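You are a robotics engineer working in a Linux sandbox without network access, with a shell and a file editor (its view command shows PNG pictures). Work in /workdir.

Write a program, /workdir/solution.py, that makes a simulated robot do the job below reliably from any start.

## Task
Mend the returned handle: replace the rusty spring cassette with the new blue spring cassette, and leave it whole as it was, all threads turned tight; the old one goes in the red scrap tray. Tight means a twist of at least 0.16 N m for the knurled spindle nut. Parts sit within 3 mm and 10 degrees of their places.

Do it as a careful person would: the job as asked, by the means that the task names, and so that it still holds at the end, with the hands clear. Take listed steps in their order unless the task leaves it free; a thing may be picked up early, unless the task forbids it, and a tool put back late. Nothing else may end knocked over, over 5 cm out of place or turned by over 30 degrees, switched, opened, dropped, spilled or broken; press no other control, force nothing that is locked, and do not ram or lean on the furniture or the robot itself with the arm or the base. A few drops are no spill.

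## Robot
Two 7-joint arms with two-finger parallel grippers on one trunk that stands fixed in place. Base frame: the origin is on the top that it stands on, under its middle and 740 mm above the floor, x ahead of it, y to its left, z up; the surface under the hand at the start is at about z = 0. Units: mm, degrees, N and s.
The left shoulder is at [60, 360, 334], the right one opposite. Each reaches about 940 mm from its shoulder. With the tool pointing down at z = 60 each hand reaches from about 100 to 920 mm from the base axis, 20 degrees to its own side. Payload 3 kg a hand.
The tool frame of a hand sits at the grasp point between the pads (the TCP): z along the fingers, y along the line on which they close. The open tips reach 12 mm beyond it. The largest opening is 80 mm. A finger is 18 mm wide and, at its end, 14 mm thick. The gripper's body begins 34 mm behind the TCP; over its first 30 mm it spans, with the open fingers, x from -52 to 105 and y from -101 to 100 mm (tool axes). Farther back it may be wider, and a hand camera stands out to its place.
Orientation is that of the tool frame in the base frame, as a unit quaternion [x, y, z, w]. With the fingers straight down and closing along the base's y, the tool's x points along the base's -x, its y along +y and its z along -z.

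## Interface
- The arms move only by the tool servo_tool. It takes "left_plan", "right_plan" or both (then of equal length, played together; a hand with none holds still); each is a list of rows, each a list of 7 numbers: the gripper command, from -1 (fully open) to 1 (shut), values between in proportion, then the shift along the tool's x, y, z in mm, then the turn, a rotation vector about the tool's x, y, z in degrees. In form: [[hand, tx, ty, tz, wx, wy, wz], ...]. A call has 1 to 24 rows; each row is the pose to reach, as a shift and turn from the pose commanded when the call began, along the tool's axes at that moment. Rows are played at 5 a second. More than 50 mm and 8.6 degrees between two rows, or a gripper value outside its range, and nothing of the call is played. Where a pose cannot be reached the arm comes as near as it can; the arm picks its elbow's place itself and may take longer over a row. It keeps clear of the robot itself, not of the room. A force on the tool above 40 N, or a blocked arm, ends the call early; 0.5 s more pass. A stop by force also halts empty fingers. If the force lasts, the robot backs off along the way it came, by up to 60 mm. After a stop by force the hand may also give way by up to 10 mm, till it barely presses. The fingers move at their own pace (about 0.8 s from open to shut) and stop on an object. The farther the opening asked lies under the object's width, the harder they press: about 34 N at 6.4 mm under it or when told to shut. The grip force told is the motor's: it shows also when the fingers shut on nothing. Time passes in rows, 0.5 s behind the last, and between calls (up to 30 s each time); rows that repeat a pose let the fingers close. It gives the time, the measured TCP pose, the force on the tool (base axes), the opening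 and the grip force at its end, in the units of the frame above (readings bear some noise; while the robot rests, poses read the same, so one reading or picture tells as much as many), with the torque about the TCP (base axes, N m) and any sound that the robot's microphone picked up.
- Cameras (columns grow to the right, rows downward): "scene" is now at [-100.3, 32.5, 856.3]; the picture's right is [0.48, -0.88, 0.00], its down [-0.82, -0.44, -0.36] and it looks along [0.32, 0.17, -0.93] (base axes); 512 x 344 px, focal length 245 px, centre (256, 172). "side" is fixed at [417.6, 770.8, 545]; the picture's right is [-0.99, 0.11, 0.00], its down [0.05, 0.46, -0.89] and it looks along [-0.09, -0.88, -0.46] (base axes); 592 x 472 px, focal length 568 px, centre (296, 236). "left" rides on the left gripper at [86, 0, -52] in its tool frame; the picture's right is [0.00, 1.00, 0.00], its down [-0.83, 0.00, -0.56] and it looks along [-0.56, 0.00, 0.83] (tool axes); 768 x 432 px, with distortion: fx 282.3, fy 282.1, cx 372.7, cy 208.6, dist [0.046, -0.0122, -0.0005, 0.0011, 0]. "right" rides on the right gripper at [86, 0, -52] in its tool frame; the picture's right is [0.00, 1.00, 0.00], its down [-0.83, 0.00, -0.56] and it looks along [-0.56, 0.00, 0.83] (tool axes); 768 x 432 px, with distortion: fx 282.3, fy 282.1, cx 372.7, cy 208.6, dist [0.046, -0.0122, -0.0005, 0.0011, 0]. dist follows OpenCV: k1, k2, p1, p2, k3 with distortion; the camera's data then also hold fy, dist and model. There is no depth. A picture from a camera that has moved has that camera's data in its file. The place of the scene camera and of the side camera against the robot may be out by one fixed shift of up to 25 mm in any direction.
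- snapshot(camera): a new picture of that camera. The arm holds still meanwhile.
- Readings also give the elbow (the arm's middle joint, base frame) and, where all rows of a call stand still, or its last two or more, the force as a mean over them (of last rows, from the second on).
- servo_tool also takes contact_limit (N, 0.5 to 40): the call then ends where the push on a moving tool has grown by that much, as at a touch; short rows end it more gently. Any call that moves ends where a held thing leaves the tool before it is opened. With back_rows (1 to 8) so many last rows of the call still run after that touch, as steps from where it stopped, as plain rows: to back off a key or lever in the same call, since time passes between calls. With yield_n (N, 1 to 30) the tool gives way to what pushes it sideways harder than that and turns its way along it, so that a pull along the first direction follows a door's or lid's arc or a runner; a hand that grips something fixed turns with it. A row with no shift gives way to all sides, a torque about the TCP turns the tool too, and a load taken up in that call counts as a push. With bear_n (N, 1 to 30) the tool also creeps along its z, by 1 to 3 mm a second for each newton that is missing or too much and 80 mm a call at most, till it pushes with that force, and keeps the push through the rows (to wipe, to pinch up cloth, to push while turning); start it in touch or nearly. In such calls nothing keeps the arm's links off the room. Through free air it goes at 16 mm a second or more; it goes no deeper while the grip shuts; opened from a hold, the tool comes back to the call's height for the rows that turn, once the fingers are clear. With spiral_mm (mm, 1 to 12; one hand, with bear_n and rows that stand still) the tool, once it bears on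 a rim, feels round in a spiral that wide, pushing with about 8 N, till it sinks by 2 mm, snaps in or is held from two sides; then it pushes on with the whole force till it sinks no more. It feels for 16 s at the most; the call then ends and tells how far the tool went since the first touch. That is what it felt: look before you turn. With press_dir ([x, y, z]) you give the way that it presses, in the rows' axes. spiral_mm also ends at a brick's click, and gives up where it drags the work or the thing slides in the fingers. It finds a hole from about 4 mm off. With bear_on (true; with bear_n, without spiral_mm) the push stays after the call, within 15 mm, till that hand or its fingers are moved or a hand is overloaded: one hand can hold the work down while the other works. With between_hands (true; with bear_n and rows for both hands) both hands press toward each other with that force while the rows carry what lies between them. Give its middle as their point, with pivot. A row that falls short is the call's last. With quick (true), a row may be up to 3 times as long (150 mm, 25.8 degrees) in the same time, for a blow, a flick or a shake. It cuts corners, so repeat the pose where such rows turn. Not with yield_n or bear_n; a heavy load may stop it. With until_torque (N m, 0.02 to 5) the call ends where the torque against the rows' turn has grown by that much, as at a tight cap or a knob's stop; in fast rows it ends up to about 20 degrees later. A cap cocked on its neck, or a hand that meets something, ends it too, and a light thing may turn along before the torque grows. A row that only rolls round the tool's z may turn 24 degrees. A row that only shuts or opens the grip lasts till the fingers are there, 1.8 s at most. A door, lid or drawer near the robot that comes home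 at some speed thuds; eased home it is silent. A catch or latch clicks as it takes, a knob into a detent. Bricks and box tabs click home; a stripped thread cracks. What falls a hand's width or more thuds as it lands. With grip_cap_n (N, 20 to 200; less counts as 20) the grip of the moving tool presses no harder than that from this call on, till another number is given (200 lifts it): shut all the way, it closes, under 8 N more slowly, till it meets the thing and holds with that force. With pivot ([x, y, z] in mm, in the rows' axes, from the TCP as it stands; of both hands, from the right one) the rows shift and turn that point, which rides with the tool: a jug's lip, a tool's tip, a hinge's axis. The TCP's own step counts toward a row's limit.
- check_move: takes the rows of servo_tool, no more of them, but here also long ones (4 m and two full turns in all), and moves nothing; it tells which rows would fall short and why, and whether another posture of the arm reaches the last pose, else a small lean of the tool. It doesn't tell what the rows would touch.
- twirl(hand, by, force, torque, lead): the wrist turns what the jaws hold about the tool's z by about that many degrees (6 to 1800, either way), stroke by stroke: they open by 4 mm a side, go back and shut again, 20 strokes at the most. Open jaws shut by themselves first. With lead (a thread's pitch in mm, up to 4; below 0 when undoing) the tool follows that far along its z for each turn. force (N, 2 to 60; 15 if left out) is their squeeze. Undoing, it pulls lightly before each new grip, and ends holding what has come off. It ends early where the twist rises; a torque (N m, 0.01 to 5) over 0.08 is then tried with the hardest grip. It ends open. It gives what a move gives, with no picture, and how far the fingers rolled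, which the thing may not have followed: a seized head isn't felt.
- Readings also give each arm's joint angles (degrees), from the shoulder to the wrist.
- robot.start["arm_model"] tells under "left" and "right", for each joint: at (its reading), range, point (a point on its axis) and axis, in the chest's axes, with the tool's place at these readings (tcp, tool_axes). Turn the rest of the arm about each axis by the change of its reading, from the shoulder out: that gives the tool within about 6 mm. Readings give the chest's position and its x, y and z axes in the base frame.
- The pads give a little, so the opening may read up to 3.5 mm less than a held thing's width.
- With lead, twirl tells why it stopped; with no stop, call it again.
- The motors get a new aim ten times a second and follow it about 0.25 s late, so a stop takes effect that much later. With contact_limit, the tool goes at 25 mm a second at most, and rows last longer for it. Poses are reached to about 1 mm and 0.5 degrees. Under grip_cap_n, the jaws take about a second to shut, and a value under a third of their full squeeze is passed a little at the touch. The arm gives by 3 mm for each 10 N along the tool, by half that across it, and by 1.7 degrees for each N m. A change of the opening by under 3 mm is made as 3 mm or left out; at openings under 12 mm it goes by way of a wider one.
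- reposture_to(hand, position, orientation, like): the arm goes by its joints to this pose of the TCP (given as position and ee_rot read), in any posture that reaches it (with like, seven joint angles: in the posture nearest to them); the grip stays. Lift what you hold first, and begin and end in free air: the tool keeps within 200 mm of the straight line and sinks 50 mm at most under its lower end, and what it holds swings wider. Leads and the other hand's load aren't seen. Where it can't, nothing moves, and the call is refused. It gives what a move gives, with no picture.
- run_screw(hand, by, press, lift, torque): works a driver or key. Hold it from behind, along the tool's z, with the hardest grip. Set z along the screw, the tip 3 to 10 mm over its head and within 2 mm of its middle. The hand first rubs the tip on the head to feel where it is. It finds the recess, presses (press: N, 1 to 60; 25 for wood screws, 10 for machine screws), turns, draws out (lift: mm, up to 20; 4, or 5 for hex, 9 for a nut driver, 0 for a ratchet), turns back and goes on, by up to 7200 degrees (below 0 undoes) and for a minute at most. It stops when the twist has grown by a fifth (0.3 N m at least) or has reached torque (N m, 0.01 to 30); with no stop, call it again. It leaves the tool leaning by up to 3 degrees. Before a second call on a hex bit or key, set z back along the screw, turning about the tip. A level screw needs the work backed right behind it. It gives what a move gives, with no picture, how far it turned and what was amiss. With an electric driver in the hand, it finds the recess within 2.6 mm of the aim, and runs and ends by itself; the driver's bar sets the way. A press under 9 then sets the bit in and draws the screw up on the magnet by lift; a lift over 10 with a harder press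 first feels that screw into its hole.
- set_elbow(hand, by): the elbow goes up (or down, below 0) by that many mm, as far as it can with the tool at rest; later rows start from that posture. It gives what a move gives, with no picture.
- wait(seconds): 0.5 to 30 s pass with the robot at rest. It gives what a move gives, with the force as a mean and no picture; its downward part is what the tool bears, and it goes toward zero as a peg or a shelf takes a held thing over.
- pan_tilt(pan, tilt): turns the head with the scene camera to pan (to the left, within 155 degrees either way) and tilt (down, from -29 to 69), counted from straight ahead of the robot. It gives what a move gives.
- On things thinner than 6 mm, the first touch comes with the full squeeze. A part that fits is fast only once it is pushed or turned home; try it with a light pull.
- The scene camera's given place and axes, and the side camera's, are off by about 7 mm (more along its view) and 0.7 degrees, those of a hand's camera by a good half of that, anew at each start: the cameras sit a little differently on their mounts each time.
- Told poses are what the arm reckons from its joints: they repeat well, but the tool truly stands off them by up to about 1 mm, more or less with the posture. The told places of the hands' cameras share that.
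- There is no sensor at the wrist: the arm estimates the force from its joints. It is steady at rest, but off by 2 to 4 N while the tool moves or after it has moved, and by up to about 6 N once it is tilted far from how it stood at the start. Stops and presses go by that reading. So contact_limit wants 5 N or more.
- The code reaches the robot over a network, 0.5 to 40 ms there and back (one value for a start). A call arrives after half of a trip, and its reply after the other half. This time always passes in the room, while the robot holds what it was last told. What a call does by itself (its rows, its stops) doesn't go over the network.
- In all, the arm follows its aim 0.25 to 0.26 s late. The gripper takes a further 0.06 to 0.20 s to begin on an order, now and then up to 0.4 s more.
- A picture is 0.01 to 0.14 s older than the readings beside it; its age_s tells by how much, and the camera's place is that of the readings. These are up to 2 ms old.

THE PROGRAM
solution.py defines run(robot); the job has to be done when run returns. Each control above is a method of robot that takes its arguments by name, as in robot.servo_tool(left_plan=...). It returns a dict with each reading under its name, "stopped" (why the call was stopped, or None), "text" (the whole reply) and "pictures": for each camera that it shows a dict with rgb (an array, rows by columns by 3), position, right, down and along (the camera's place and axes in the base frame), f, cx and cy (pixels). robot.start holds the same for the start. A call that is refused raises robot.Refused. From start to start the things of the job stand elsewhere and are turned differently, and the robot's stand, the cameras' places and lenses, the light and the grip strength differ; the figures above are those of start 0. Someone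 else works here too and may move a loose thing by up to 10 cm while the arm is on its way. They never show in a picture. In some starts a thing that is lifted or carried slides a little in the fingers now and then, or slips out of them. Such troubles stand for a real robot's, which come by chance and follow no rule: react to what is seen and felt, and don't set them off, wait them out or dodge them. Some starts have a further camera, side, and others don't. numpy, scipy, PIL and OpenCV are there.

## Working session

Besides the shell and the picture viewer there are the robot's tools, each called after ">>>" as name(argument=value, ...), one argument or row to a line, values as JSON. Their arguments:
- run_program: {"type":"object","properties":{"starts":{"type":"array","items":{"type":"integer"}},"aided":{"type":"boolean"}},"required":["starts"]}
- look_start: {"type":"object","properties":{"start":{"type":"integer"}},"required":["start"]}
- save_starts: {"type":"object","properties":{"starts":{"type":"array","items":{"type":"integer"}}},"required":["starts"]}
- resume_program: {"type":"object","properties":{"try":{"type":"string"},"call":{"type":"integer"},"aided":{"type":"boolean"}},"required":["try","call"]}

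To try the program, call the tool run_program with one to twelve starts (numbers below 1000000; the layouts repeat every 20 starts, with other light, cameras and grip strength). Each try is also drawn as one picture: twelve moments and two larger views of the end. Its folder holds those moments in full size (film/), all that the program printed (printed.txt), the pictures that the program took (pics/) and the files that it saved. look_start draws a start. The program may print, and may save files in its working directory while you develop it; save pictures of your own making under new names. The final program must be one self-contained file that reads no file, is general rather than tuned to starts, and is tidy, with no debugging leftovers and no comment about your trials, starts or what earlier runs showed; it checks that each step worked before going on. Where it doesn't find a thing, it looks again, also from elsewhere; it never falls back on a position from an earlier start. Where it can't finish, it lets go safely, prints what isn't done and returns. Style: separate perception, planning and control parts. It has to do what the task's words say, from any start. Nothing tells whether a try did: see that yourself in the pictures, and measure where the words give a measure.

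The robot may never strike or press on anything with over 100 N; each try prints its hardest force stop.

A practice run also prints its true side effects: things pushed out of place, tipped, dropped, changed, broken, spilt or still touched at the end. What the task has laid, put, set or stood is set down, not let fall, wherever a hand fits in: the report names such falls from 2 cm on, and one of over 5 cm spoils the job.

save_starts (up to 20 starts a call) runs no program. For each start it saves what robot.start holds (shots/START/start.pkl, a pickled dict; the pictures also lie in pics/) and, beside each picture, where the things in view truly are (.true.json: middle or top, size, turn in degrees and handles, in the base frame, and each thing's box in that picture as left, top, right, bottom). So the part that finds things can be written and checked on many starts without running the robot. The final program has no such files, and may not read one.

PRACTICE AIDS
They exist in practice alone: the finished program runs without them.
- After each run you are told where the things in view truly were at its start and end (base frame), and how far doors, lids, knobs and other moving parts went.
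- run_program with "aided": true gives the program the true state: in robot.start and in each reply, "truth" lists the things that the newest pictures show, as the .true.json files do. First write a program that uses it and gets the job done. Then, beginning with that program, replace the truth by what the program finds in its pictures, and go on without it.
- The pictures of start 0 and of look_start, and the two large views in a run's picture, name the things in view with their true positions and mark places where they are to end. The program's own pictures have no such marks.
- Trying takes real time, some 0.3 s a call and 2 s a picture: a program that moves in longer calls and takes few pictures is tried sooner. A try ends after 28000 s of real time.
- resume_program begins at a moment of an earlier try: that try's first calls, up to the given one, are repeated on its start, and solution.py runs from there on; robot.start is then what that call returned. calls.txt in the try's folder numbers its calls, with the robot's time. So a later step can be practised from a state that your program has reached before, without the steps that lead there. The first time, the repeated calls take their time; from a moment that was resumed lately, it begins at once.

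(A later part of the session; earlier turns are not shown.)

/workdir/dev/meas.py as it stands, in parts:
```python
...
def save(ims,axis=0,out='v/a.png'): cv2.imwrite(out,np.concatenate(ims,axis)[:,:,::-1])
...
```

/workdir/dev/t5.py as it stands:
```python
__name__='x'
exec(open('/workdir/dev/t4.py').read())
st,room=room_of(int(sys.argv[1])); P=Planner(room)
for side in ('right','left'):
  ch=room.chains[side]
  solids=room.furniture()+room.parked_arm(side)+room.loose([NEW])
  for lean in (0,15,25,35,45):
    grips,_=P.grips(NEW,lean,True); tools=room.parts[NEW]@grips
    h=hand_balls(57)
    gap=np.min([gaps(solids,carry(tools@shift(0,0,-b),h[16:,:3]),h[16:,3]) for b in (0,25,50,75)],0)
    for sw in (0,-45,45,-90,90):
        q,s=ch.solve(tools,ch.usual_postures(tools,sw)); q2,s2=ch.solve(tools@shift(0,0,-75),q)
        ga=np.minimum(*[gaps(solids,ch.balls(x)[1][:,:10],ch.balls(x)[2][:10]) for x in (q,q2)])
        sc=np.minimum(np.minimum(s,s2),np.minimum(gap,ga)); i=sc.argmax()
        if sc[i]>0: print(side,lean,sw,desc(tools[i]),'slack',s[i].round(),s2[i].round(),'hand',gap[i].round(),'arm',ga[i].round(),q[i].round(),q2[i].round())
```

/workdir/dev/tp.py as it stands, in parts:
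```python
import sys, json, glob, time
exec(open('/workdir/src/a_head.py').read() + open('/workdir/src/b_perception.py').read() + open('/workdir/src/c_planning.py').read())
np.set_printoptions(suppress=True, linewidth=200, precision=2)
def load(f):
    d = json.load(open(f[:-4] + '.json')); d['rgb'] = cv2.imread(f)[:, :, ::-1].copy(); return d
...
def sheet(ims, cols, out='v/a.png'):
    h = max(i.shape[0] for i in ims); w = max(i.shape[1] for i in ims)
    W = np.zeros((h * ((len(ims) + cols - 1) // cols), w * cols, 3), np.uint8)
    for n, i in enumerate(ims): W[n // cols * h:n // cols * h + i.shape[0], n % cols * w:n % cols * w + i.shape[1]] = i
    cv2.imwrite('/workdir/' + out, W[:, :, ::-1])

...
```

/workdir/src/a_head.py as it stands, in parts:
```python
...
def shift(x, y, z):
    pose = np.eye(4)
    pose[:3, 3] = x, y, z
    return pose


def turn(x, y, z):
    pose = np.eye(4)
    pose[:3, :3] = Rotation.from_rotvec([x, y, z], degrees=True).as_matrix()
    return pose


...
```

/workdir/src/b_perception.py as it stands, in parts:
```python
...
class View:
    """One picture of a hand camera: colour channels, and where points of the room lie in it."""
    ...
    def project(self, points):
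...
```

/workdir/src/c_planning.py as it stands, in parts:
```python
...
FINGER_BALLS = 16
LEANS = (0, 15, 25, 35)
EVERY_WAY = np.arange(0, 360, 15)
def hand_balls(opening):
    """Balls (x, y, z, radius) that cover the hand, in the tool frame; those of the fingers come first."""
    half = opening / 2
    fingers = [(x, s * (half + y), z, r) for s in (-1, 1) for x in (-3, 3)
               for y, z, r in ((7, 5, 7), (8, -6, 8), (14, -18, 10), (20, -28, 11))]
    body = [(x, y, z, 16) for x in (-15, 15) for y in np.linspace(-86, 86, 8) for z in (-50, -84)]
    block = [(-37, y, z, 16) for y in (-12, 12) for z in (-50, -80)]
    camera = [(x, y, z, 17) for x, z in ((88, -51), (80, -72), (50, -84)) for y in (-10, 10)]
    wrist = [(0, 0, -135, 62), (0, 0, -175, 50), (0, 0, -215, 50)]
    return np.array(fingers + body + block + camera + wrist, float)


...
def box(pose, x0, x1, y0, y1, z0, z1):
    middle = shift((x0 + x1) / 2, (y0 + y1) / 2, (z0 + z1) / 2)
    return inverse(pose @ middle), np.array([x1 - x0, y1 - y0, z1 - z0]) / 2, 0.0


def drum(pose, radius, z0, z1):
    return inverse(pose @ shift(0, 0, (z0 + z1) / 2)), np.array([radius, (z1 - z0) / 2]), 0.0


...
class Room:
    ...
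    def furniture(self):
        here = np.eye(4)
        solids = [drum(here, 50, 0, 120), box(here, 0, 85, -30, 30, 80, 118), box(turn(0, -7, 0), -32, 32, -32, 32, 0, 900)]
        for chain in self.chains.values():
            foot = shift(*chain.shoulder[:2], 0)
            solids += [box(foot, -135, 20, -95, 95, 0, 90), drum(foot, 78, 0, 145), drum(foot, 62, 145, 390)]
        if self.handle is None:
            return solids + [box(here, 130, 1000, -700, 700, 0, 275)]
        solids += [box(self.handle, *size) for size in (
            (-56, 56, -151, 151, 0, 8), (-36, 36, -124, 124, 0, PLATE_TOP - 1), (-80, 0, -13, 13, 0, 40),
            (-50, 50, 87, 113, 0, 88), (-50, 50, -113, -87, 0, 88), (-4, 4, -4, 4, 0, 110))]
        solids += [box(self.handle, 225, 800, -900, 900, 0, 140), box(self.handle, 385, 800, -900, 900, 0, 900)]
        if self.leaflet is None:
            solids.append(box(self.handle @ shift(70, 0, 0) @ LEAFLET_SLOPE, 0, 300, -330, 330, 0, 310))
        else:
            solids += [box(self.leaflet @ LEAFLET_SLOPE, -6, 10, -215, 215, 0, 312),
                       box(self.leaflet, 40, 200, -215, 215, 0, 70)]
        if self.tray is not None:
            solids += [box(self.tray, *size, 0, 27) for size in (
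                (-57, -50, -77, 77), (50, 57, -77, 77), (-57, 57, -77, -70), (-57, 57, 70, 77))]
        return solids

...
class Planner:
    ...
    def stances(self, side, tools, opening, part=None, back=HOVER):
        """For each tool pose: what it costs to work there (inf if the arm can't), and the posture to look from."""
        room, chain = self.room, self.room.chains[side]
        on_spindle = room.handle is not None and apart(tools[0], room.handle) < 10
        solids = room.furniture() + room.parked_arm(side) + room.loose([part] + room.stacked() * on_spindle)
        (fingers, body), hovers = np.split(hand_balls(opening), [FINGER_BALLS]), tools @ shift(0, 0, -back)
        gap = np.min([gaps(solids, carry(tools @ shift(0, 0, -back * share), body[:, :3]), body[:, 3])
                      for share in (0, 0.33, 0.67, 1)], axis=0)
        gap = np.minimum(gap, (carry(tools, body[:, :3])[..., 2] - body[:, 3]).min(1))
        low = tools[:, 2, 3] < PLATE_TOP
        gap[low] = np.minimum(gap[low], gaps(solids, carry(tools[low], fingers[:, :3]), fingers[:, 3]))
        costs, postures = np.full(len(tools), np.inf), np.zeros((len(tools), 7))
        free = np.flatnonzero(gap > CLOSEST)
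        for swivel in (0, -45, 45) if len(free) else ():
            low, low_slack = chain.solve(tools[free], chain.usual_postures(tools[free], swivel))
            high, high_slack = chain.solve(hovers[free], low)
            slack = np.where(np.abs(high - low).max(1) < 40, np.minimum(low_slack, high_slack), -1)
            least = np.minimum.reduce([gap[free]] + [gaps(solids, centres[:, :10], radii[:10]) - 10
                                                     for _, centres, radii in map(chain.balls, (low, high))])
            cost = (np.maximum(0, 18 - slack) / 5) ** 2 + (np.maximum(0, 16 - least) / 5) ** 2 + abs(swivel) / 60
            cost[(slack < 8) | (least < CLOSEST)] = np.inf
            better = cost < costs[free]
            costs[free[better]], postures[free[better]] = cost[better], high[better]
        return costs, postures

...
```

View /workdir/v/a.png

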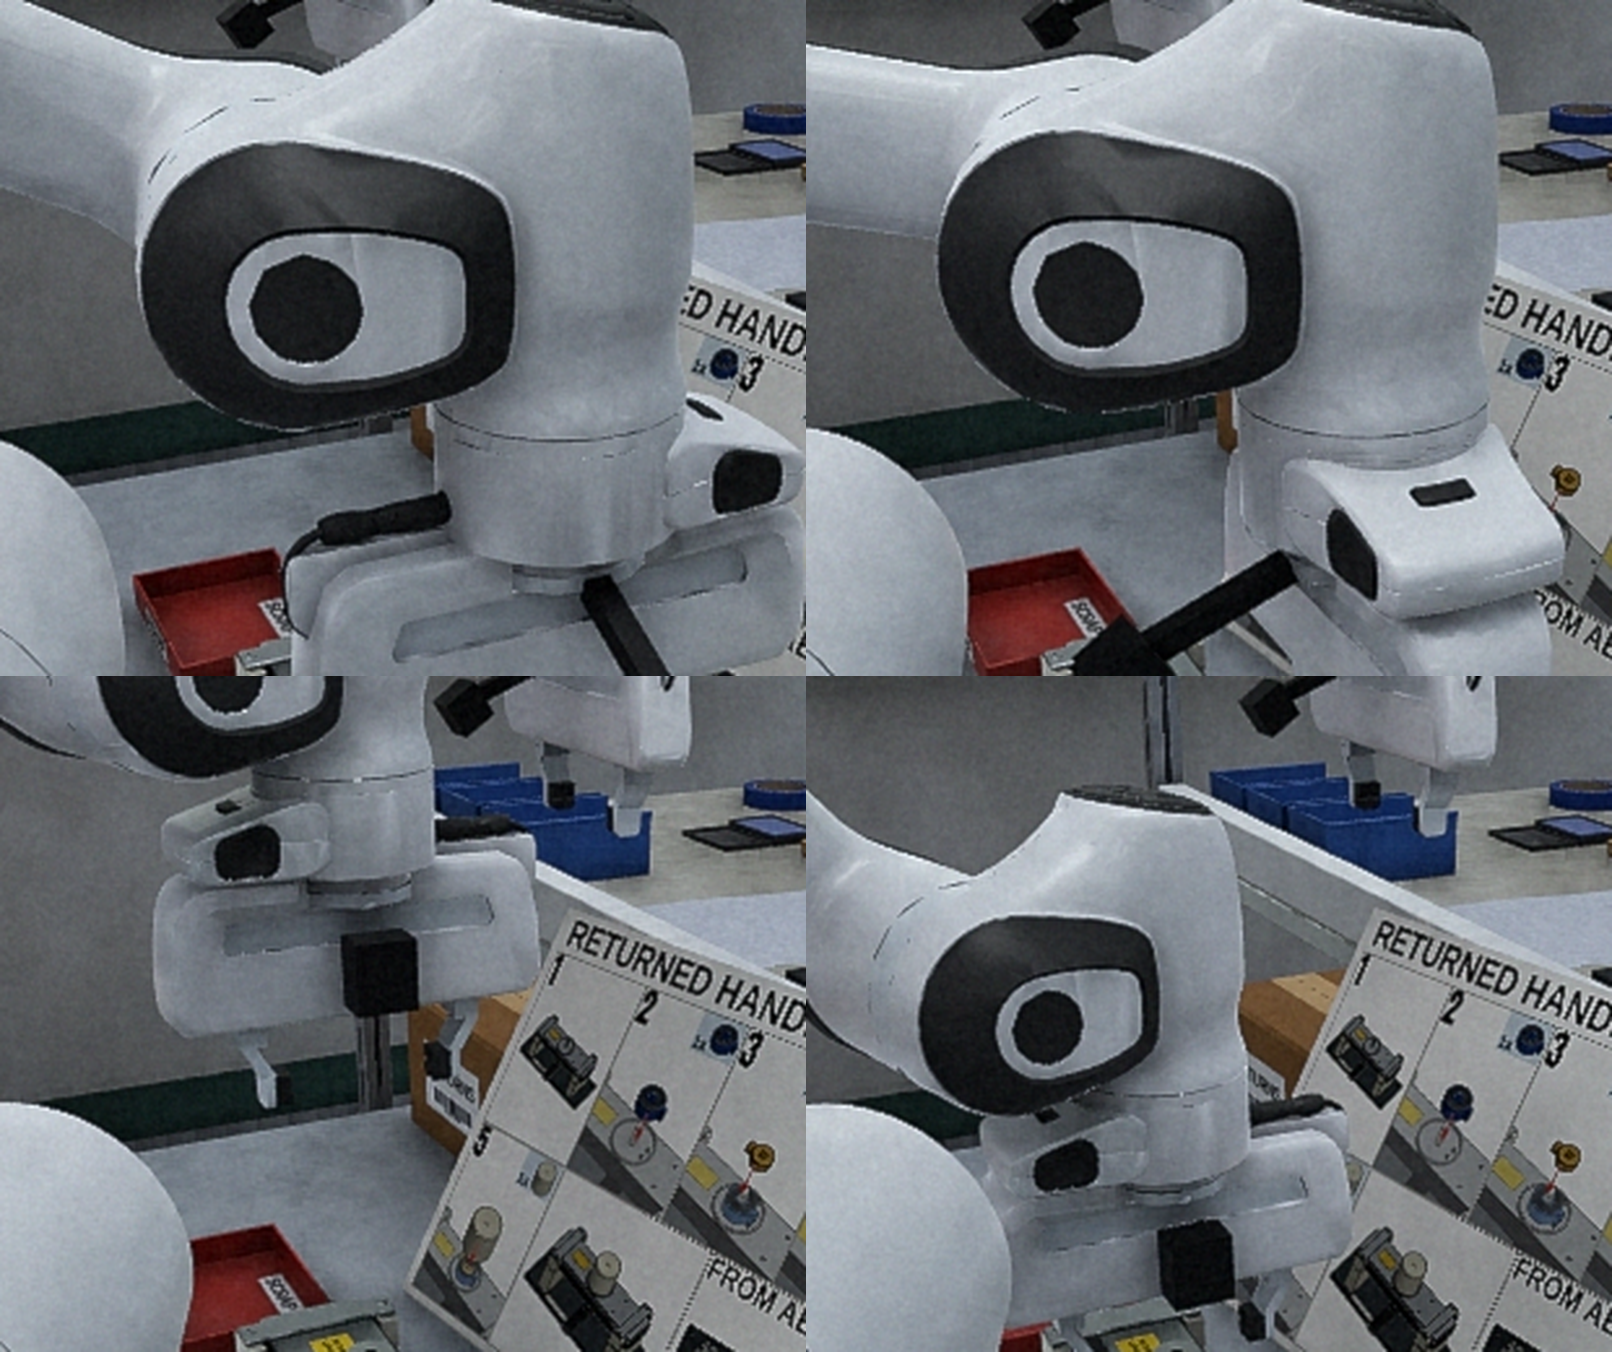

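View /workdir/v/b.png

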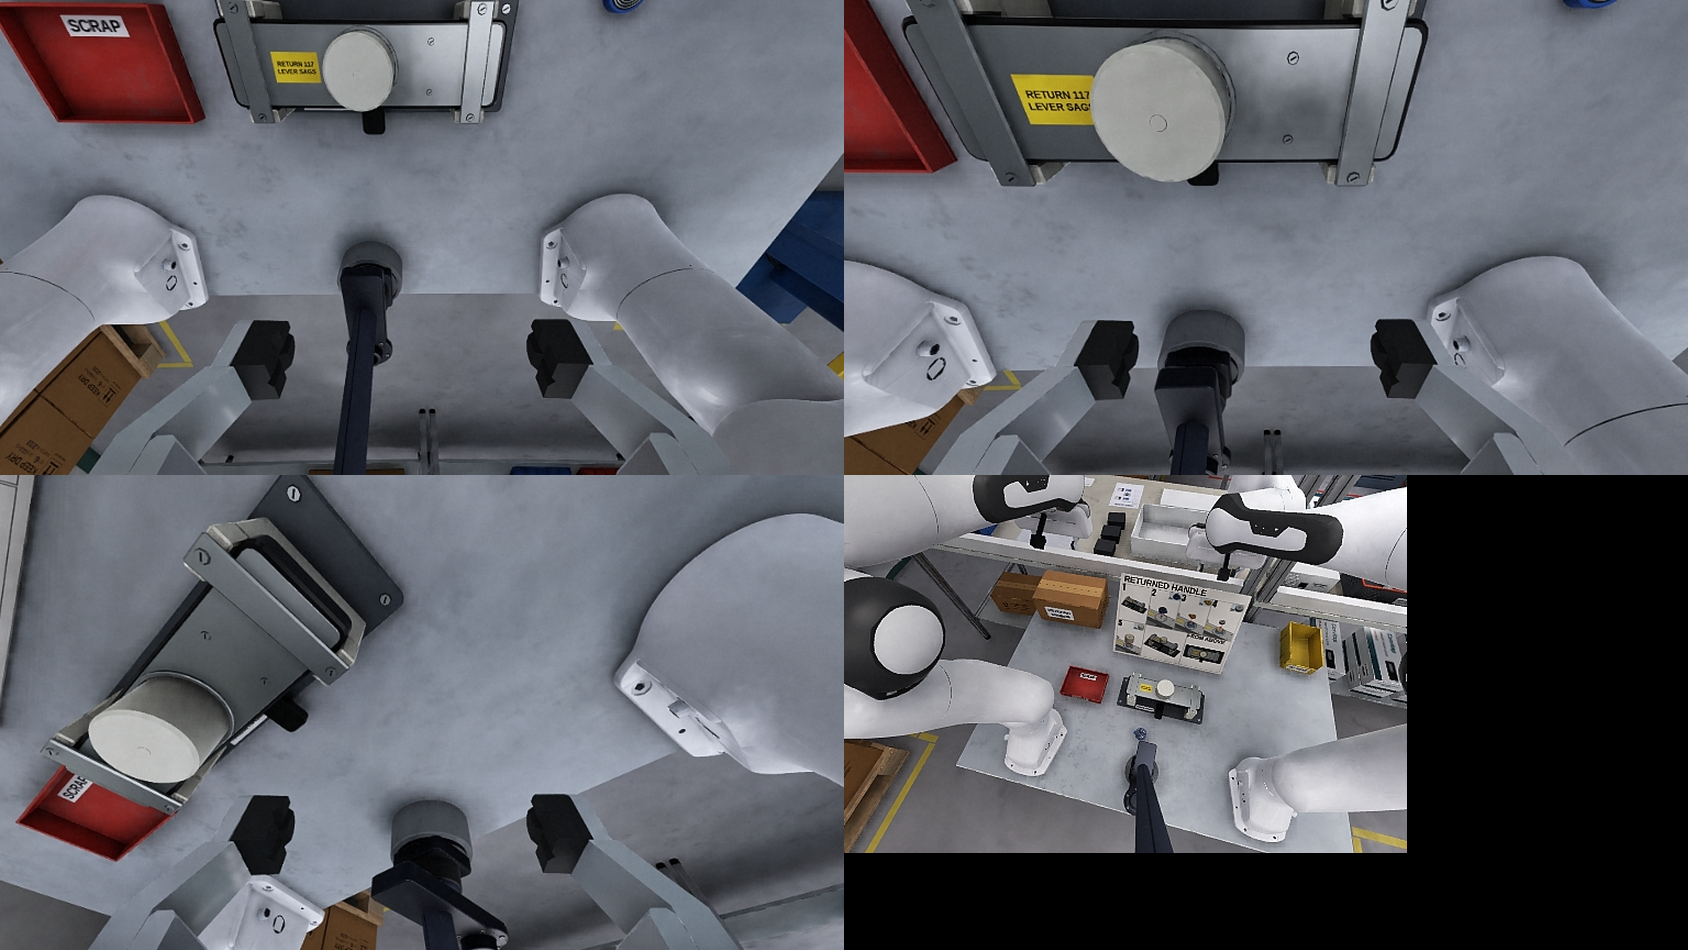

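```bash
cd /workdir; python3 - <<'E'
import sys,pickle,numpy as np; sys.path.insert(0,'dev')
from PIL import Image
for k in range(20):
    s=pickle.load(open('shots/%d/start.pkl'%k,'rb')); p=s['pictures']['scene']; pan,t=s['head pan, tilt']; c,sn=np.cos(np.radians(pan)),np.sin(np.radians(pan)); x,y,z=p['position']
    print(k,pan,t,p['position'],'in pan frame',round(c*x+sn*y),round(-sn*x+c*y))
W=Image.new('RGB',(1600,1200))
for n,(f,b) in enumerate([('runs/012_start1/pics/006_right.png',(260,210,420,370)),('runs/012_start1/pics/009_right.png',(250,272,410,432)),('runs/012_start1/pics/011_right.png',(320,272,480,432)),('runs/012_start1/pics/003_right.png',(340,0,500,160)),('runs/012_start1/pics/004_scene.png',(220,184,380,344)),('shots/17/pics/000_scene.png',(200,184,360,344))]):
    a=np.array(Image.open(f).convert('RGB').crop(b).resize((528,528),Image.BICUBIC)); a=(255*(a/255)**.55).astype(np.uint8)
    W.paste(Image.fromarray(a),((n%3)*533,(n//3)*533))
W.crop((0,0,1600,1066)).save('v/a.png')
E
```

```text
0 28.5 68.8 [-100.3   32.5  856.3] in pan frame -73 76
1 0.0 64.6 [-84.5  -0.  861.5] in pan frame -84 0
2 8.8 58.5 [-75.3  13.  870. ] in pan frame -72 24
3 10.0 68.2 [-92.1  12.  857. ] in pan frame -89 28
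4 7.0 56.5 [-71.9  10.8 873.1] in pan frame -70 19
5 18.0 66.9 [-92.2  22.1 858.5] in pan frame -81 50
6 23.7 66.6 [-94.2  28.9 858.9] in pan frame -75 64
7 -2.3 65.1 [-85.5  -2.9 860.8] in pan frame -85 -6
8 -1.5 66.1 [-87.4  -1.8 859.5] in pan frame -87 -4
9 -0.7 66.8 [-88.4  -0.9 858.7] in pan frame -88 -2
10 -6.2 68.9 [-92.7  -7.4 856.1] in pan frame -91 -17
11 -5.8 65.9 [-87.3  -7.4 859.8] in pan frame -86 -16
12 2.9 65.0 [-85.4   3.8 860.9] in pan frame -85 8
13 26.6 60.5 [-86.3  36.9 867.1] in pan frame -61 72
14 17.7 65.7 [-90.   22.4 860.1] in pan frame -79 49
15 6.8 64.0 [-84.1   9.  862.2] in pan frame -82 19
16 20.1 58.5 [-79.5  29.5 870.1] in pan frame -65 55
17 14.0 62.5 [-83.3  19.1 864.2] in pan frame -76 39
18 20.4 68.8 [-96.3  23.6 856.3] in pan frame -82 56
19 12.4 63.8 [-85.   16.4 862.5] in pan frame -79 34
```

View /workdir/v/a.png

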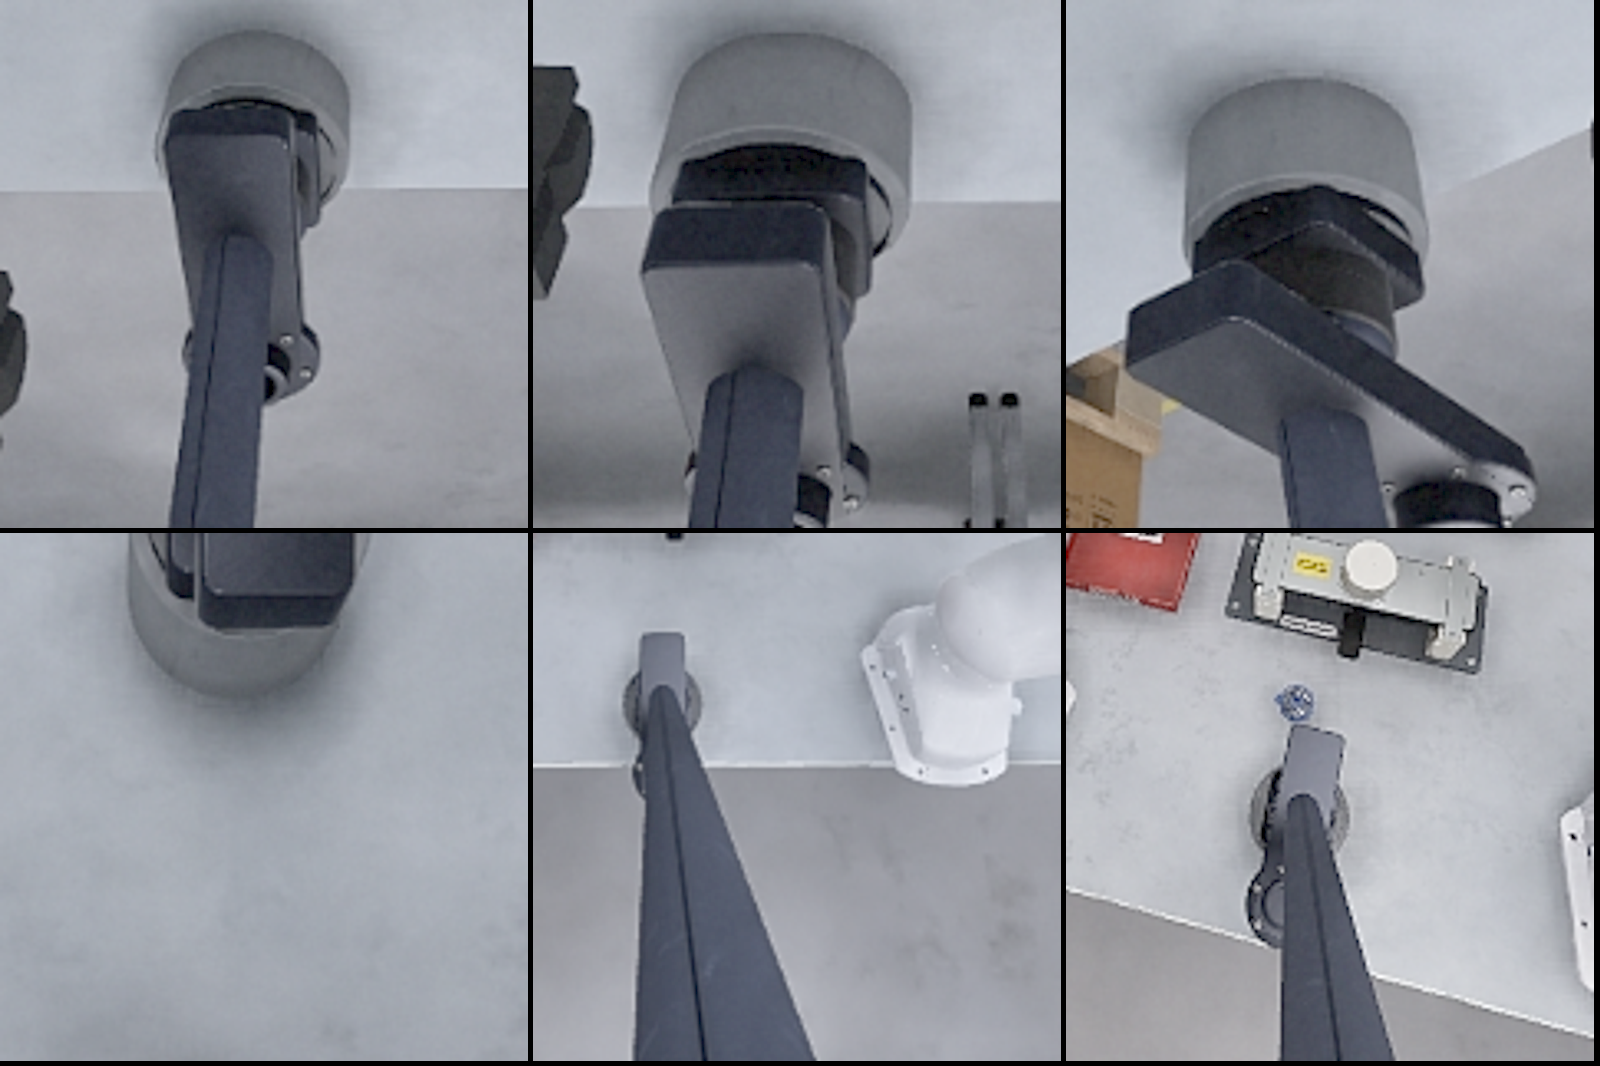

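```bash
cd /workdir; cat > dev/t6.py <<'E'
exec(open('/workdir/dev/tp.py').read())
Z=np.load('dev/fix1.npy')
V=[View(load('runs/012_start1/pics/%s_right.png'%n),Z) for n in ('006','009','011')]
O=np.array([(260,210),(250,272),(320,272)])
def tri(px):
    px=(np.array(px)+.5)/3.3-.5+O
    r=least_squares(lambda p:np.ravel([v.project(p)-q for v,q in zip(V,px)]),[50,0,100.]); return r.x.round(1),np.abs(r.fun).max().round(1)
print(tri([(168,138),(110,268),(62,365)]),tri([(290,136),(289,265),(166,315)]))
print(tri([(172,110),(122,208),(64,312)]),tri([(292,110),(292,206),(162,262)]))
print(tri([(238,237),(222,365),(259,410)]))
ims=[]
def circ(c,r,z): a=np.linspace(0,6.28,40); return np.c_[c[0]+r*np.cos(a),c[1]+r*np.sin(a),np.full(40,z)]
pts=np.vstack([circ((0,0),47,0),circ((0,0),47,50)]+[circ((0,0),20,z) for z in (150,200,250,300,400,500,600,700)]+[circ((60,s*360),r,z) for s in (-1,1) for r,z in ((78,0),(62,140))]+[np.array([[x,s*360+y,0] for x in np.linspace(-75,80,10) for y in (-95,95)]) for s in (-1,1)])
for v in V+[View(load('runs/012_start1/pics/004_scene.png'),np.zeros(6))]:
    im=cv2.resize(np.clip(255*(v.rgb/1.3)**.6,0,255).astype(np.uint8),None,fx=1.2,fy=1.2)
    for p in v.project(pts): cv2.circle(im,(int(p[0]*1.2),int(p[1]*1.2)),1,(255,0,0),-1)
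    ims.append(im)
sheet(ims,2)
E
python3 dev/t6.py
```

```text
(array([ 68.8,  25.3, 103.5]), np.float64(0.7)) (array([ 75.9, -26.9, 107.8]), np.float64(0.7))
(array([69.3, 26.4, 85.9]), np.float64(0.5)) (array([ 77. , -26.2,  91.5]), np.float64(1.3))
(array([-3.2,  1.1, 97.7]), np.float64(3.0))
```

View /workdir/v/a.png

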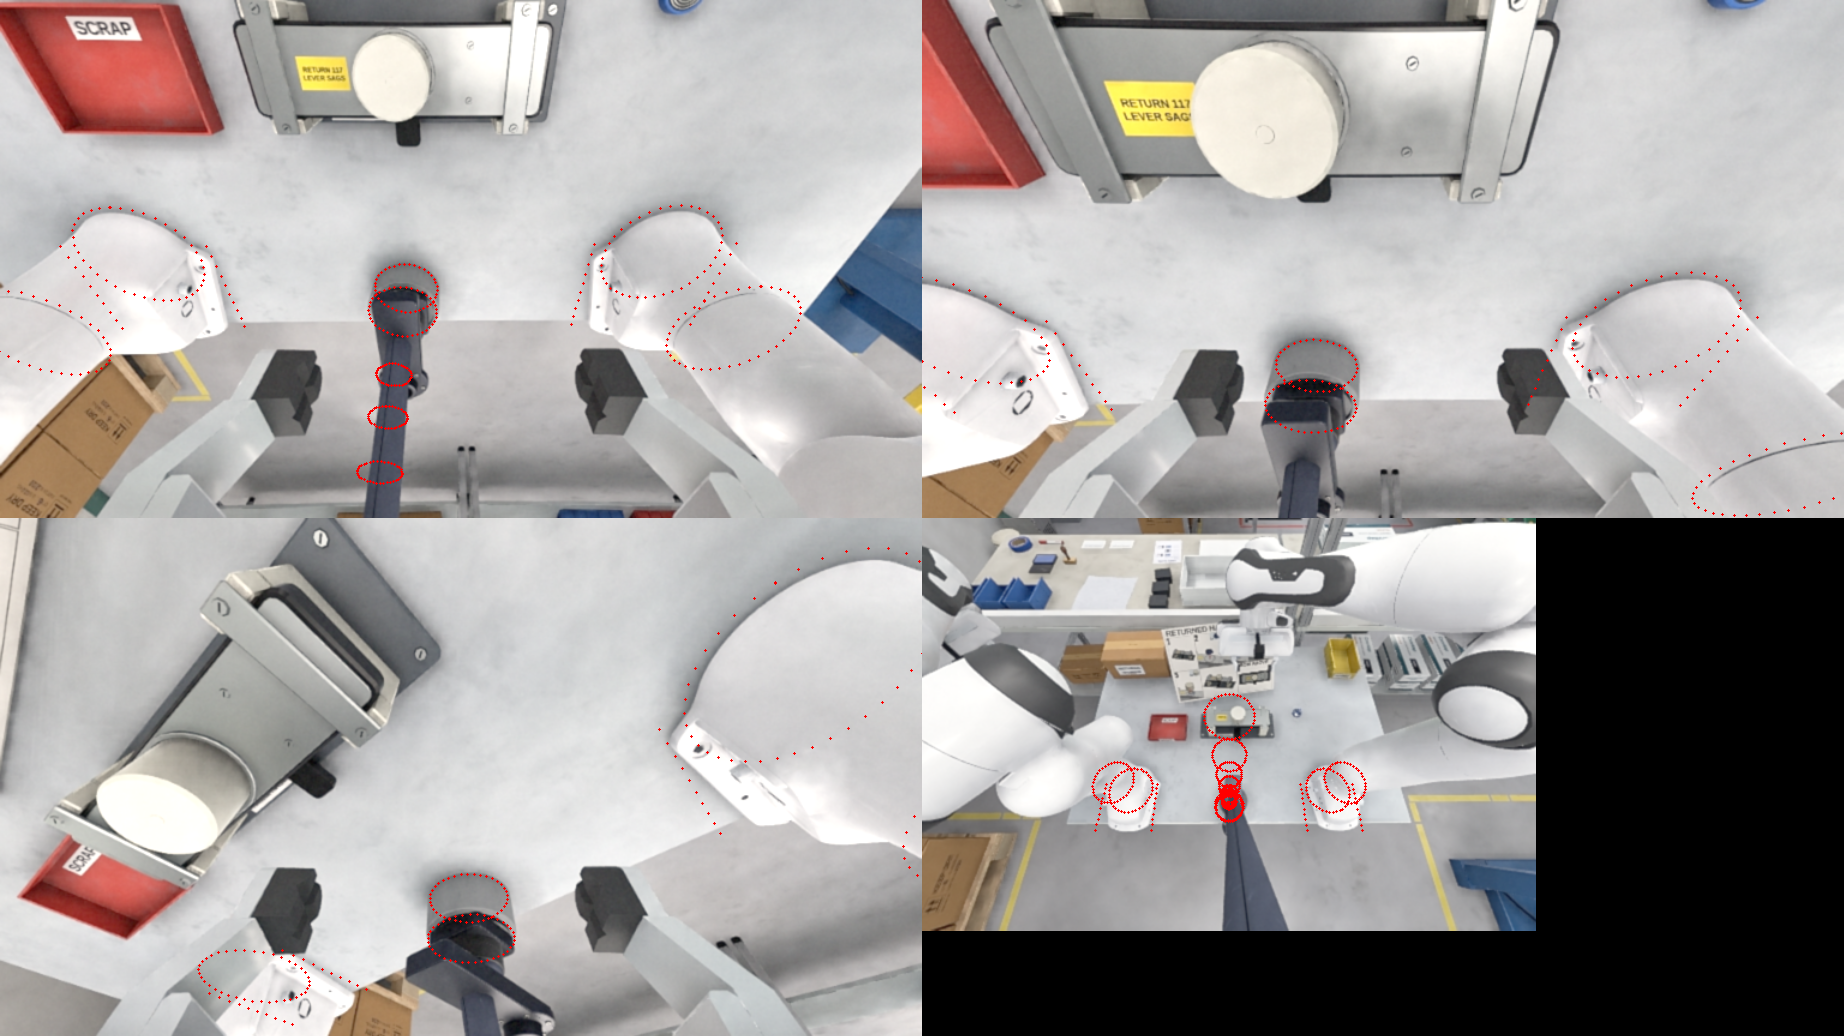

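```bash
cd /workdir; python3 - <<'E'
p='/workdir/src/c_planning.py'; s=open(p).read()
old=s[s.index("    body = [(x, y, z, 16)"):s.index("    wrist = [")]
new='''    body = [(x, y, z, 16) for x in (-15, 15) for y in np.linspace(-86, 86, 8) for z in (-50, -78, -106)]
    block = [(-45, y, z, 9) for y in (-9, 9) for z in (-41, -62)]
    camera = [(86, 0, -52, 21), (66, 0, -74, 11), (46, 0, -90, 11)]
'''
s=s.replace(old,new)
s=s.replace("wrist = [(0, 0, -135, 62), (0, 0, -175, 50), (0, 0, -215, 50)]","wrist = [(0, 0, z, 48) for z in (-135, -175, -215)]")
old=s[s.index("        solids = [drum(here, 50"):s.index("        if self.handle is None:\n            return solids +")]
new='''        solids = [drum(here, 48, 0, 85), box(here, -170, 78, -28, 28, 84, 108),
                  box(shift(-15, 0, 100) @ turn(0, -10, 0), -18, 18, -16, 16, 0, 800)]
        for chain in self.chains.values():
            foot = shift(*chain.shoulder[:2], 0)
            solids += [box(foot, -135, 15, -90, 90, 0, 90), drum(foot, 75, 0, 90), drum(foot, 64, 90, 390)]
'''
s=s.replace(old,new)
s=s.replace("radii[:10]) - 10","radii[:10]) - 4")
s=s.replace("LEANS = (0, 15, 25, 35)","LEANS = (0, 15, 25, 35, 42)")
open(p,'w').write(s)
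E
for k in 0 15 17; do python3 dev/t5.py $k; echo; done; python3 dev/t4.py 0 15 17
```

```text
right 25 0 (21,-155,18 y85 l25) slack 4.0 6.0 hand 13.0 arm 47.0 [ 97.  11.   3. 170.  14.  24.   1.] [ 99.  -5.  -3. 168.   7.  41.   5.]
right 25 -45 (21,-155,18 y85 l25) slack 6.0 6.0 hand 13.0 arm 54.0 [146.  15. -37. 168.  40.  30. -17.] [155.  -9. -63. 168.  -7.  41.  15.]
right 25 45 (21,-155,18 y85 l25) slack 4.0 7.0 hand 13.0 arm 34.0 [ 50.  15.  38. 170. -19.  24.  23.] [ 32. -11.  70. 167.  24.  44.  -7.]
right 25 90 (21,-155,18 y85 l25) slack 6.0 6.0 hand 13.0 arm 51.0 [-28. -17. 138. 168.  44.  31. -20.] [-19.  12. 110. 168. -11.  42.  18.]
right 35 0 (16,-158,19 y175 l35) slack 6.0 4.0 hand 7.0 arm 38.0 [124.  13.  -9. 168. -60.  33.  -0.] [126.  -3.  -0. 170. -38.  45. -14.]
right 35 45 (16,-158,19 y175 l35) slack 7.0 3.0 hand 7.0 arm 24.0 [ 68.  18.  41. 167. -73.  46.   7.] [ 69.  -6.  60. 171. -30.  41. -20.]
right 35 90 (16,-158,19 y175 l35) slack 3.0 5.0 hand 7.0 arm 52.0 [-10. -19. 132. 171. -39.  22. -15.] [  2.   5. 123. 169. -43.  47. -10.]
right 45 0 (15,-158,19 y175 l45) slack 10.0 11.0 hand 6.0 arm 37.0 [131.  17.  -9. 164. -51.  42.  -1.] [134.   6.  -1. 163. -36.  54. -10.]
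right 45 45 (15,-158,19 y175 l45) slack 11.0 12.0 hand 6.0 arm 7.0 [ 80.  22.  36. 163. -66.  56.   8.] [ 80.  10.  50. 162. -44.  59.  -4.]
right 45 90 (15,-158,19 y175 l45) slack 7.0 10.0 hand 6.0 arm 67.0 [ -2. -25. 135. 167. -25.  31. -19.] [  9. -10. 127. 164. -27.  50. -17.]
left 0 45 (21,-159,16 y-5 l0) slack 6.0 12.0 hand 8.0 arm 5.0 [ 68.  34.  22. 129. -34.  22. 113.] [ 60.  24.  31. 132. -25.  30. 107.]
left 0 90 (21,-159,16 y55 l0) slack 29.0 21.0 hand 20.0 arm 13.0 [  60.   37.   29.  128.  -43.   25. -180.] [  52.   27.   40.  132.  -33.   32. -188.]
left 15 0 (23,-158,18 y10 l15) slack 43.0 39.0 hand 10.0 arm 10.0 [ 78.  32.  14. 131.  26.  17.  75.] [ 77.  20.  13. 135.  25.  25.  77.]
left 15 45 (20,-161,18 y-110 l15) slack 56.0 58.0 hand 32.0 arm 29.0 [ 66.  39.  28. 118. -32.  46.   7.] [ 64.  32.  33. 116. -26.  54.   4.]
left 15 90 (20,-161,18 y-110 l15) slack 57.0 58.0 hand 32.0 arm 28.0 [ 59.  42.  35. 117. -39.  49.  11.] [ 56.  36.  41. 116. -32.  56.   8.]
left 25 0 (25,-158,18 y10 l25) slack 44.0 40.0 hand 10.0 arm 43.0 [ 71.  33.  20. 130.  43.  21.  57.] [ 69.  21.  18. 134.  40.  30.  60.]
left 25 -45 (25,-158,18 y10 l25) slack 47.0 42.0 hand 10.0 arm 22.0 [102.  32. -10. 127.  66.  33.  44.] [103.  22. -16. 132.  56.  38.  50.]
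left 25 45 (25,-158,18 y10 l25) slack 30.0 33.0 hand 10.0 arm 24.0 [ 45.  42.  40. 133.  -2.  14.  89.] [ 32.  32.  50. 136.   2.  23.  86.]
left 25 90 (25,-158,18 y10 l25) slack 17.0 20.0 hand 10.0 arm 8.0 [ 38.  46.  44. 132. -20.  16. 102.] [ 25.  39.  56. 136. -16.  24.  99.]
left 35 0 (26,-158,19 y10 l35) slack 46.0 43.0 hand 11.0 arm 49.0 [ 65.  35.  23. 128.  54.  28.  44.] [ 62.  24.  20. 131.  50.  36.  47.]
left 35 -45 (26,-158,19 y10 l35) slack 48.0 44.0 hand 11.0 arm 46.0 [ 99.  33. -11. 126.  73.  43.  34.] [ 97.  24. -16. 130.  64.  47.  39.]
left 35 45 (26,-158,19 y10 l35) slack 42.0 39.0 hand 11.0 arm 15.0 [ 37.  47.  46. 132.  11.  16.  73.] [ 26.  38.  53. 135.  13.  25.  72.]
left 35 -90 (26,-159,19 y-5 l35) slack 49.0 50.0 hand 4.0 arm 4.0 [115.  39. -30. 120.  71.  58.  27.] [114.  32. -35. 121.  62.  63.  31.]

right 35 45 (40,-112,19 y-15 l35) slack 8.0 0.0 hand 0.0 arm 31.0 [ 24.  25.  55. 166.  94.  15.  -3.] [  7. -15.  69. 174.  80.  50.  16.]
right 45 0 (41,-112,19 y-15 l45) slack 9.0 3.0 hand 6.0 arm 50.0 [ 61.  17.  12. 165.  90.  41.  -3.] [ 55.   1.   6. 171.  68.  47.  11.]
right 45 -45 (41,-112,19 y-15 l45) slack 8.0 4.0 hand 6.0 arm 50.0 [119.  22. -40. 166.  97.  59.  -2.] [117.   2. -56. 170.  70.  49.  10.]
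right 45 45 (41,-112,19 y-15 l45) slack 8.0 3.0 hand 6.0 arm 49.0 [ 15.  29.  53. 166.  80.  22.  -0.] [  3.   2.  57. 171.  67.  46.  11.]
left 0 90 (35,-110,16 y90 l0) slack 37.0 33.0 hand 13.0 arm 7.0 [  59.   32.   27.  137.  -45.   20. -144.] [  47.   20.   42.  141.  -31.   27. -155.]
left 15 45 (33,-112,18 y-120 l15) slack 45.0 46.0 hand 3.0 arm 2.0 [ 65.  33.  27. 129. -35.  40.   0.] [ 62.  25.  33. 128. -27.  48.  -5.]
left 15 90 (33,-112,18 y-120 l15) slack 46.0 47.0 hand 3.0 arm 7.0 [ 56.  36.  35. 128. -43.  44.   5.] [ 52.  28.  43. 127. -34.  51.  -0.]
left 25 0 (37,-113,18 y-45 l25) slack 48.0 51.0 hand 10.0 arm 38.0 [ 83.  31.   5. 126.  21.  43.  25.] [ 82.  24.   4. 123.  18.  53.  27.]
left 25 -45 (38,-112,18 y-30 l25) slack 47.0 47.0 hand 6.0 arm 16.0 [111.  32. -22. 127.  48.  47.  19.] [111.  25. -27. 127.  40.  54.  24.]
left 25 45 (33,-114,18 y-120 l25) slack 53.0 57.0 hand 16.0 arm 12.0 [ 67.  37.  28. 121. -34.  55.   1.] [ 67.  32.  32. 117. -28.  63.  -2.]
left 25 90 (33,-114,18 y-120 l25) slack 53.0 57.0 hand 16.0 arm 21.0 [ 58.  41.  37. 121. -41.  58.   5.] [ 58.  36.  42. 117. -35.  66.   2.]
left 35 0 (39,-113,19 y-30 l35) slack 50.0 53.0 hand 14.0 arm 51.0 [ 75.  33.   9. 124.  31.  49.  28.] [ 73.  28.   7. 121.  27.  59.  30.]
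left 35 -45 (39,-113,19 y-30 l35) slack 52.0 55.0 hand 14.0 arm 36.0 [107.  36. -22. 122.  50.  59.  16.] [105.  31. -26. 119.  43.  67.  20.]
left 35 45 (32,-115,19 y-120 l35) slack 57.0 59.0 hand 22.0 arm 18.0 [ 70.  42.  29. 113. -34.  69.   1.] [ 72.  40.  31. 106. -30.  78.  -1.]
left 35 -90 (40,-112,19 y-15 l35) slack 45.0 46.0 hand 0.0 arm 2.0 [119.  38. -35. 126.  67.  61.  18.] [118.  31. -41. 125.  58.  66.  22.]
left 35 90 (39,-113,19 y-30 l35) slack 49.0 52.0 hand 14.0 arm 51.0 [ 33.  49.  48. 125. -13.  45.  59.] [ 27.  44.  53. 122. -10.  54.  56.]
left 45 0 (40,-114,19 y-30 l45) slack 56.0 61.0 hand 15.0 arm 33.0 [ 73.  38.   9. 118.  33.  60.  26.] [ 70.  34.   7. 113.  29.  70.  27.]
left 45 -45 (40,-114,19 y-30 l45) slack 58.0 61.0 hand 15.0 arm 17.0 [103.  40. -22. 116.  51.  71.  14.] [100.  38. -25. 111.  45.  79.  17.]
left 45 45 (40,-114,19 y-30 l45) slack 52.0 56.0 hand 15.0 arm 45.0 [ 41.  47.  40. 120.   5.  53.  45.] [ 37.  43.  41. 114.   5.  64.  44.]
left 45 -90 (40,-114,19 y-30 l45) slack 49.0 53.0 hand 15.0 arm 9.0 [115.  45. -35. 115.  59.  78.  10.] [111.  42. -39. 110.  53.  85.  13.]
left 45 90 (40,-114,19 y-30 l45) slack 44.0 48.0 hand 15.0 arm 34.0 [ 31.  55.  49. 120.  -9.  54.  54.] [ 27.  51.  52. 114.  -7.  64.  53.]


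== 0 left [200. -70.   0.   0.] leaf [387.63 -54.05   0.     3.  ] new [  21.08 -158.61    0.     40.  ]
   dust  left  2.2 (200,-70,108 y0 l0) -> (300,-320,28 y30 l0) [ 72.  -2.  -0. 146.   0.  36.  72.] [ 71.  46.   0.  84.  -0.  50. 101.] hops 1 0.5s
   rusty left  4.5 (200,-72,98 y-90 l15) -> (302,120,18 y0 l15) [ 75.   9.  -1. 131.  -5.  54. -13.] [ 37.   4.   3. 156.  18.  33.  25.] hops 1 7.1s
   rusty right 0.0 (300,120,16 y0 l0) -> (190,210,20 y0 l0) [ 63.  22.  -0. 130.  -0.  28.  63.] [ 77.  27.  -0. 120.  -0.  33.  77.] hops 1 1.4s
   blue  left  11.8 (20,-161,18 y-125 l15) -> (299,-238,18 y105 l15) [ 67.  31.  31. 118. -29.  53.  -8.] [  66.   30.    2.  121.    3.   14. -190.] hops None 2.5s
   blue  left  1.6 (300,-240,16 y120 l0) -> (200,-70,96 y120 l0) [  68.   36.    0.  105.   -0.   39. -172.] [  72.   -0.   -0.  146.   -0.   34. -168.] hops 1 0.1s
   dust  left  0.4 (300,-320,28 y105 l0) -> (200,-70,108 y105 l0) [  71.   46.    0.   84.   -0.   50. -184.] [  72.   -2.   -0.  146.   -0.   36. -183.] hops 1 0.2s
== 15 right [250.  30.   0.   0.] leaf [362.27 -14.59   0.   -11.  ] new [  34.59 -110.35    0.    -15.  ]
   dust  right 1.4 (250,30,108 y0 l0) -> (100,160,28 y120 l0) [ 64.  -5.  -0. 149.  -0.  35.  64.] [ 86.  18.  -0. 133.  -0.  29. -34.] hops 1 0.6s
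   rusty right 1.4 (250,30,96 y90 l0) -> (254,310,20 y-180 l0) [ 64.  -3.  -0. 150.  -0.  33. -26.] [ 49.  48.  30.  90. -29.  50. -90.] hops 1 0.6s
   blue  left  14.3 (37,-113,18 y-45 l25) -> (378,243,18 y120 l25) [ 82.  24.   4. 123.  18.  53.  27.] [-11.  -1.  32. 165. 106.  16.  38.] hops None 2.3s
   blue  right 0.1 (380,240,16 y-15 l0) -> (250,30,96 y105 l0) [62. 41. -0. 96. -0. 43. 77.] [ 64.  -3.  -0. 150.  -0.  33. -41.] hops 1 0.1s
   dust  right 0.0 (100,160,28 y120 l0) -> (250,30,108 y120 l0) [ 86.  18.  -0. 133.  -0.  29. -34.] [ 64.  -5.  -0. 149.  -0.  35. -56.] hops 1 0.2s
== 17 left [250. -20.   0.   0.] leaf [402.5 -11.    0.    0. ] new [114.91  25.5    0.    88.  ]
   dust  left  1.4 (250,-20,108 y0 l0) -> (100,-160,28 y-120 l0) [ 63.  -6.  -0. 151.  -0.  35.  63.] [ 86.  18.  -0. 133.  -0.  29. -34.] hops 1 0.5s
   rusty left  6.7 (250,-24,98 y-90 l25) -> (344,360,18 y0 l25) [ 70.  12.  -2. 128.  -9.  65. -16.] [  0.   5.  -0. 154.   0.  46.   0.] hops 3 7.3s
   rusty right 0.0 (340,360,16 y0 l0) -> (240,260,20 y30 l0) [69. 59.  0. 62.  0. 59. 69.] [ 74.  35.   0. 105.   0.  40.  44.] hops None 2.3s
   NONE blue spring cassette
   dust  left  0.0 (100,-160,28 y-120 l0) -> (250,-20,108 y-75 l0) [ 86.  18.  -0. 133.  -0.  29. -34.] [ 63.  -6.  -0. 151.  -0.  35. -12.] hops 1 0.2s
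```

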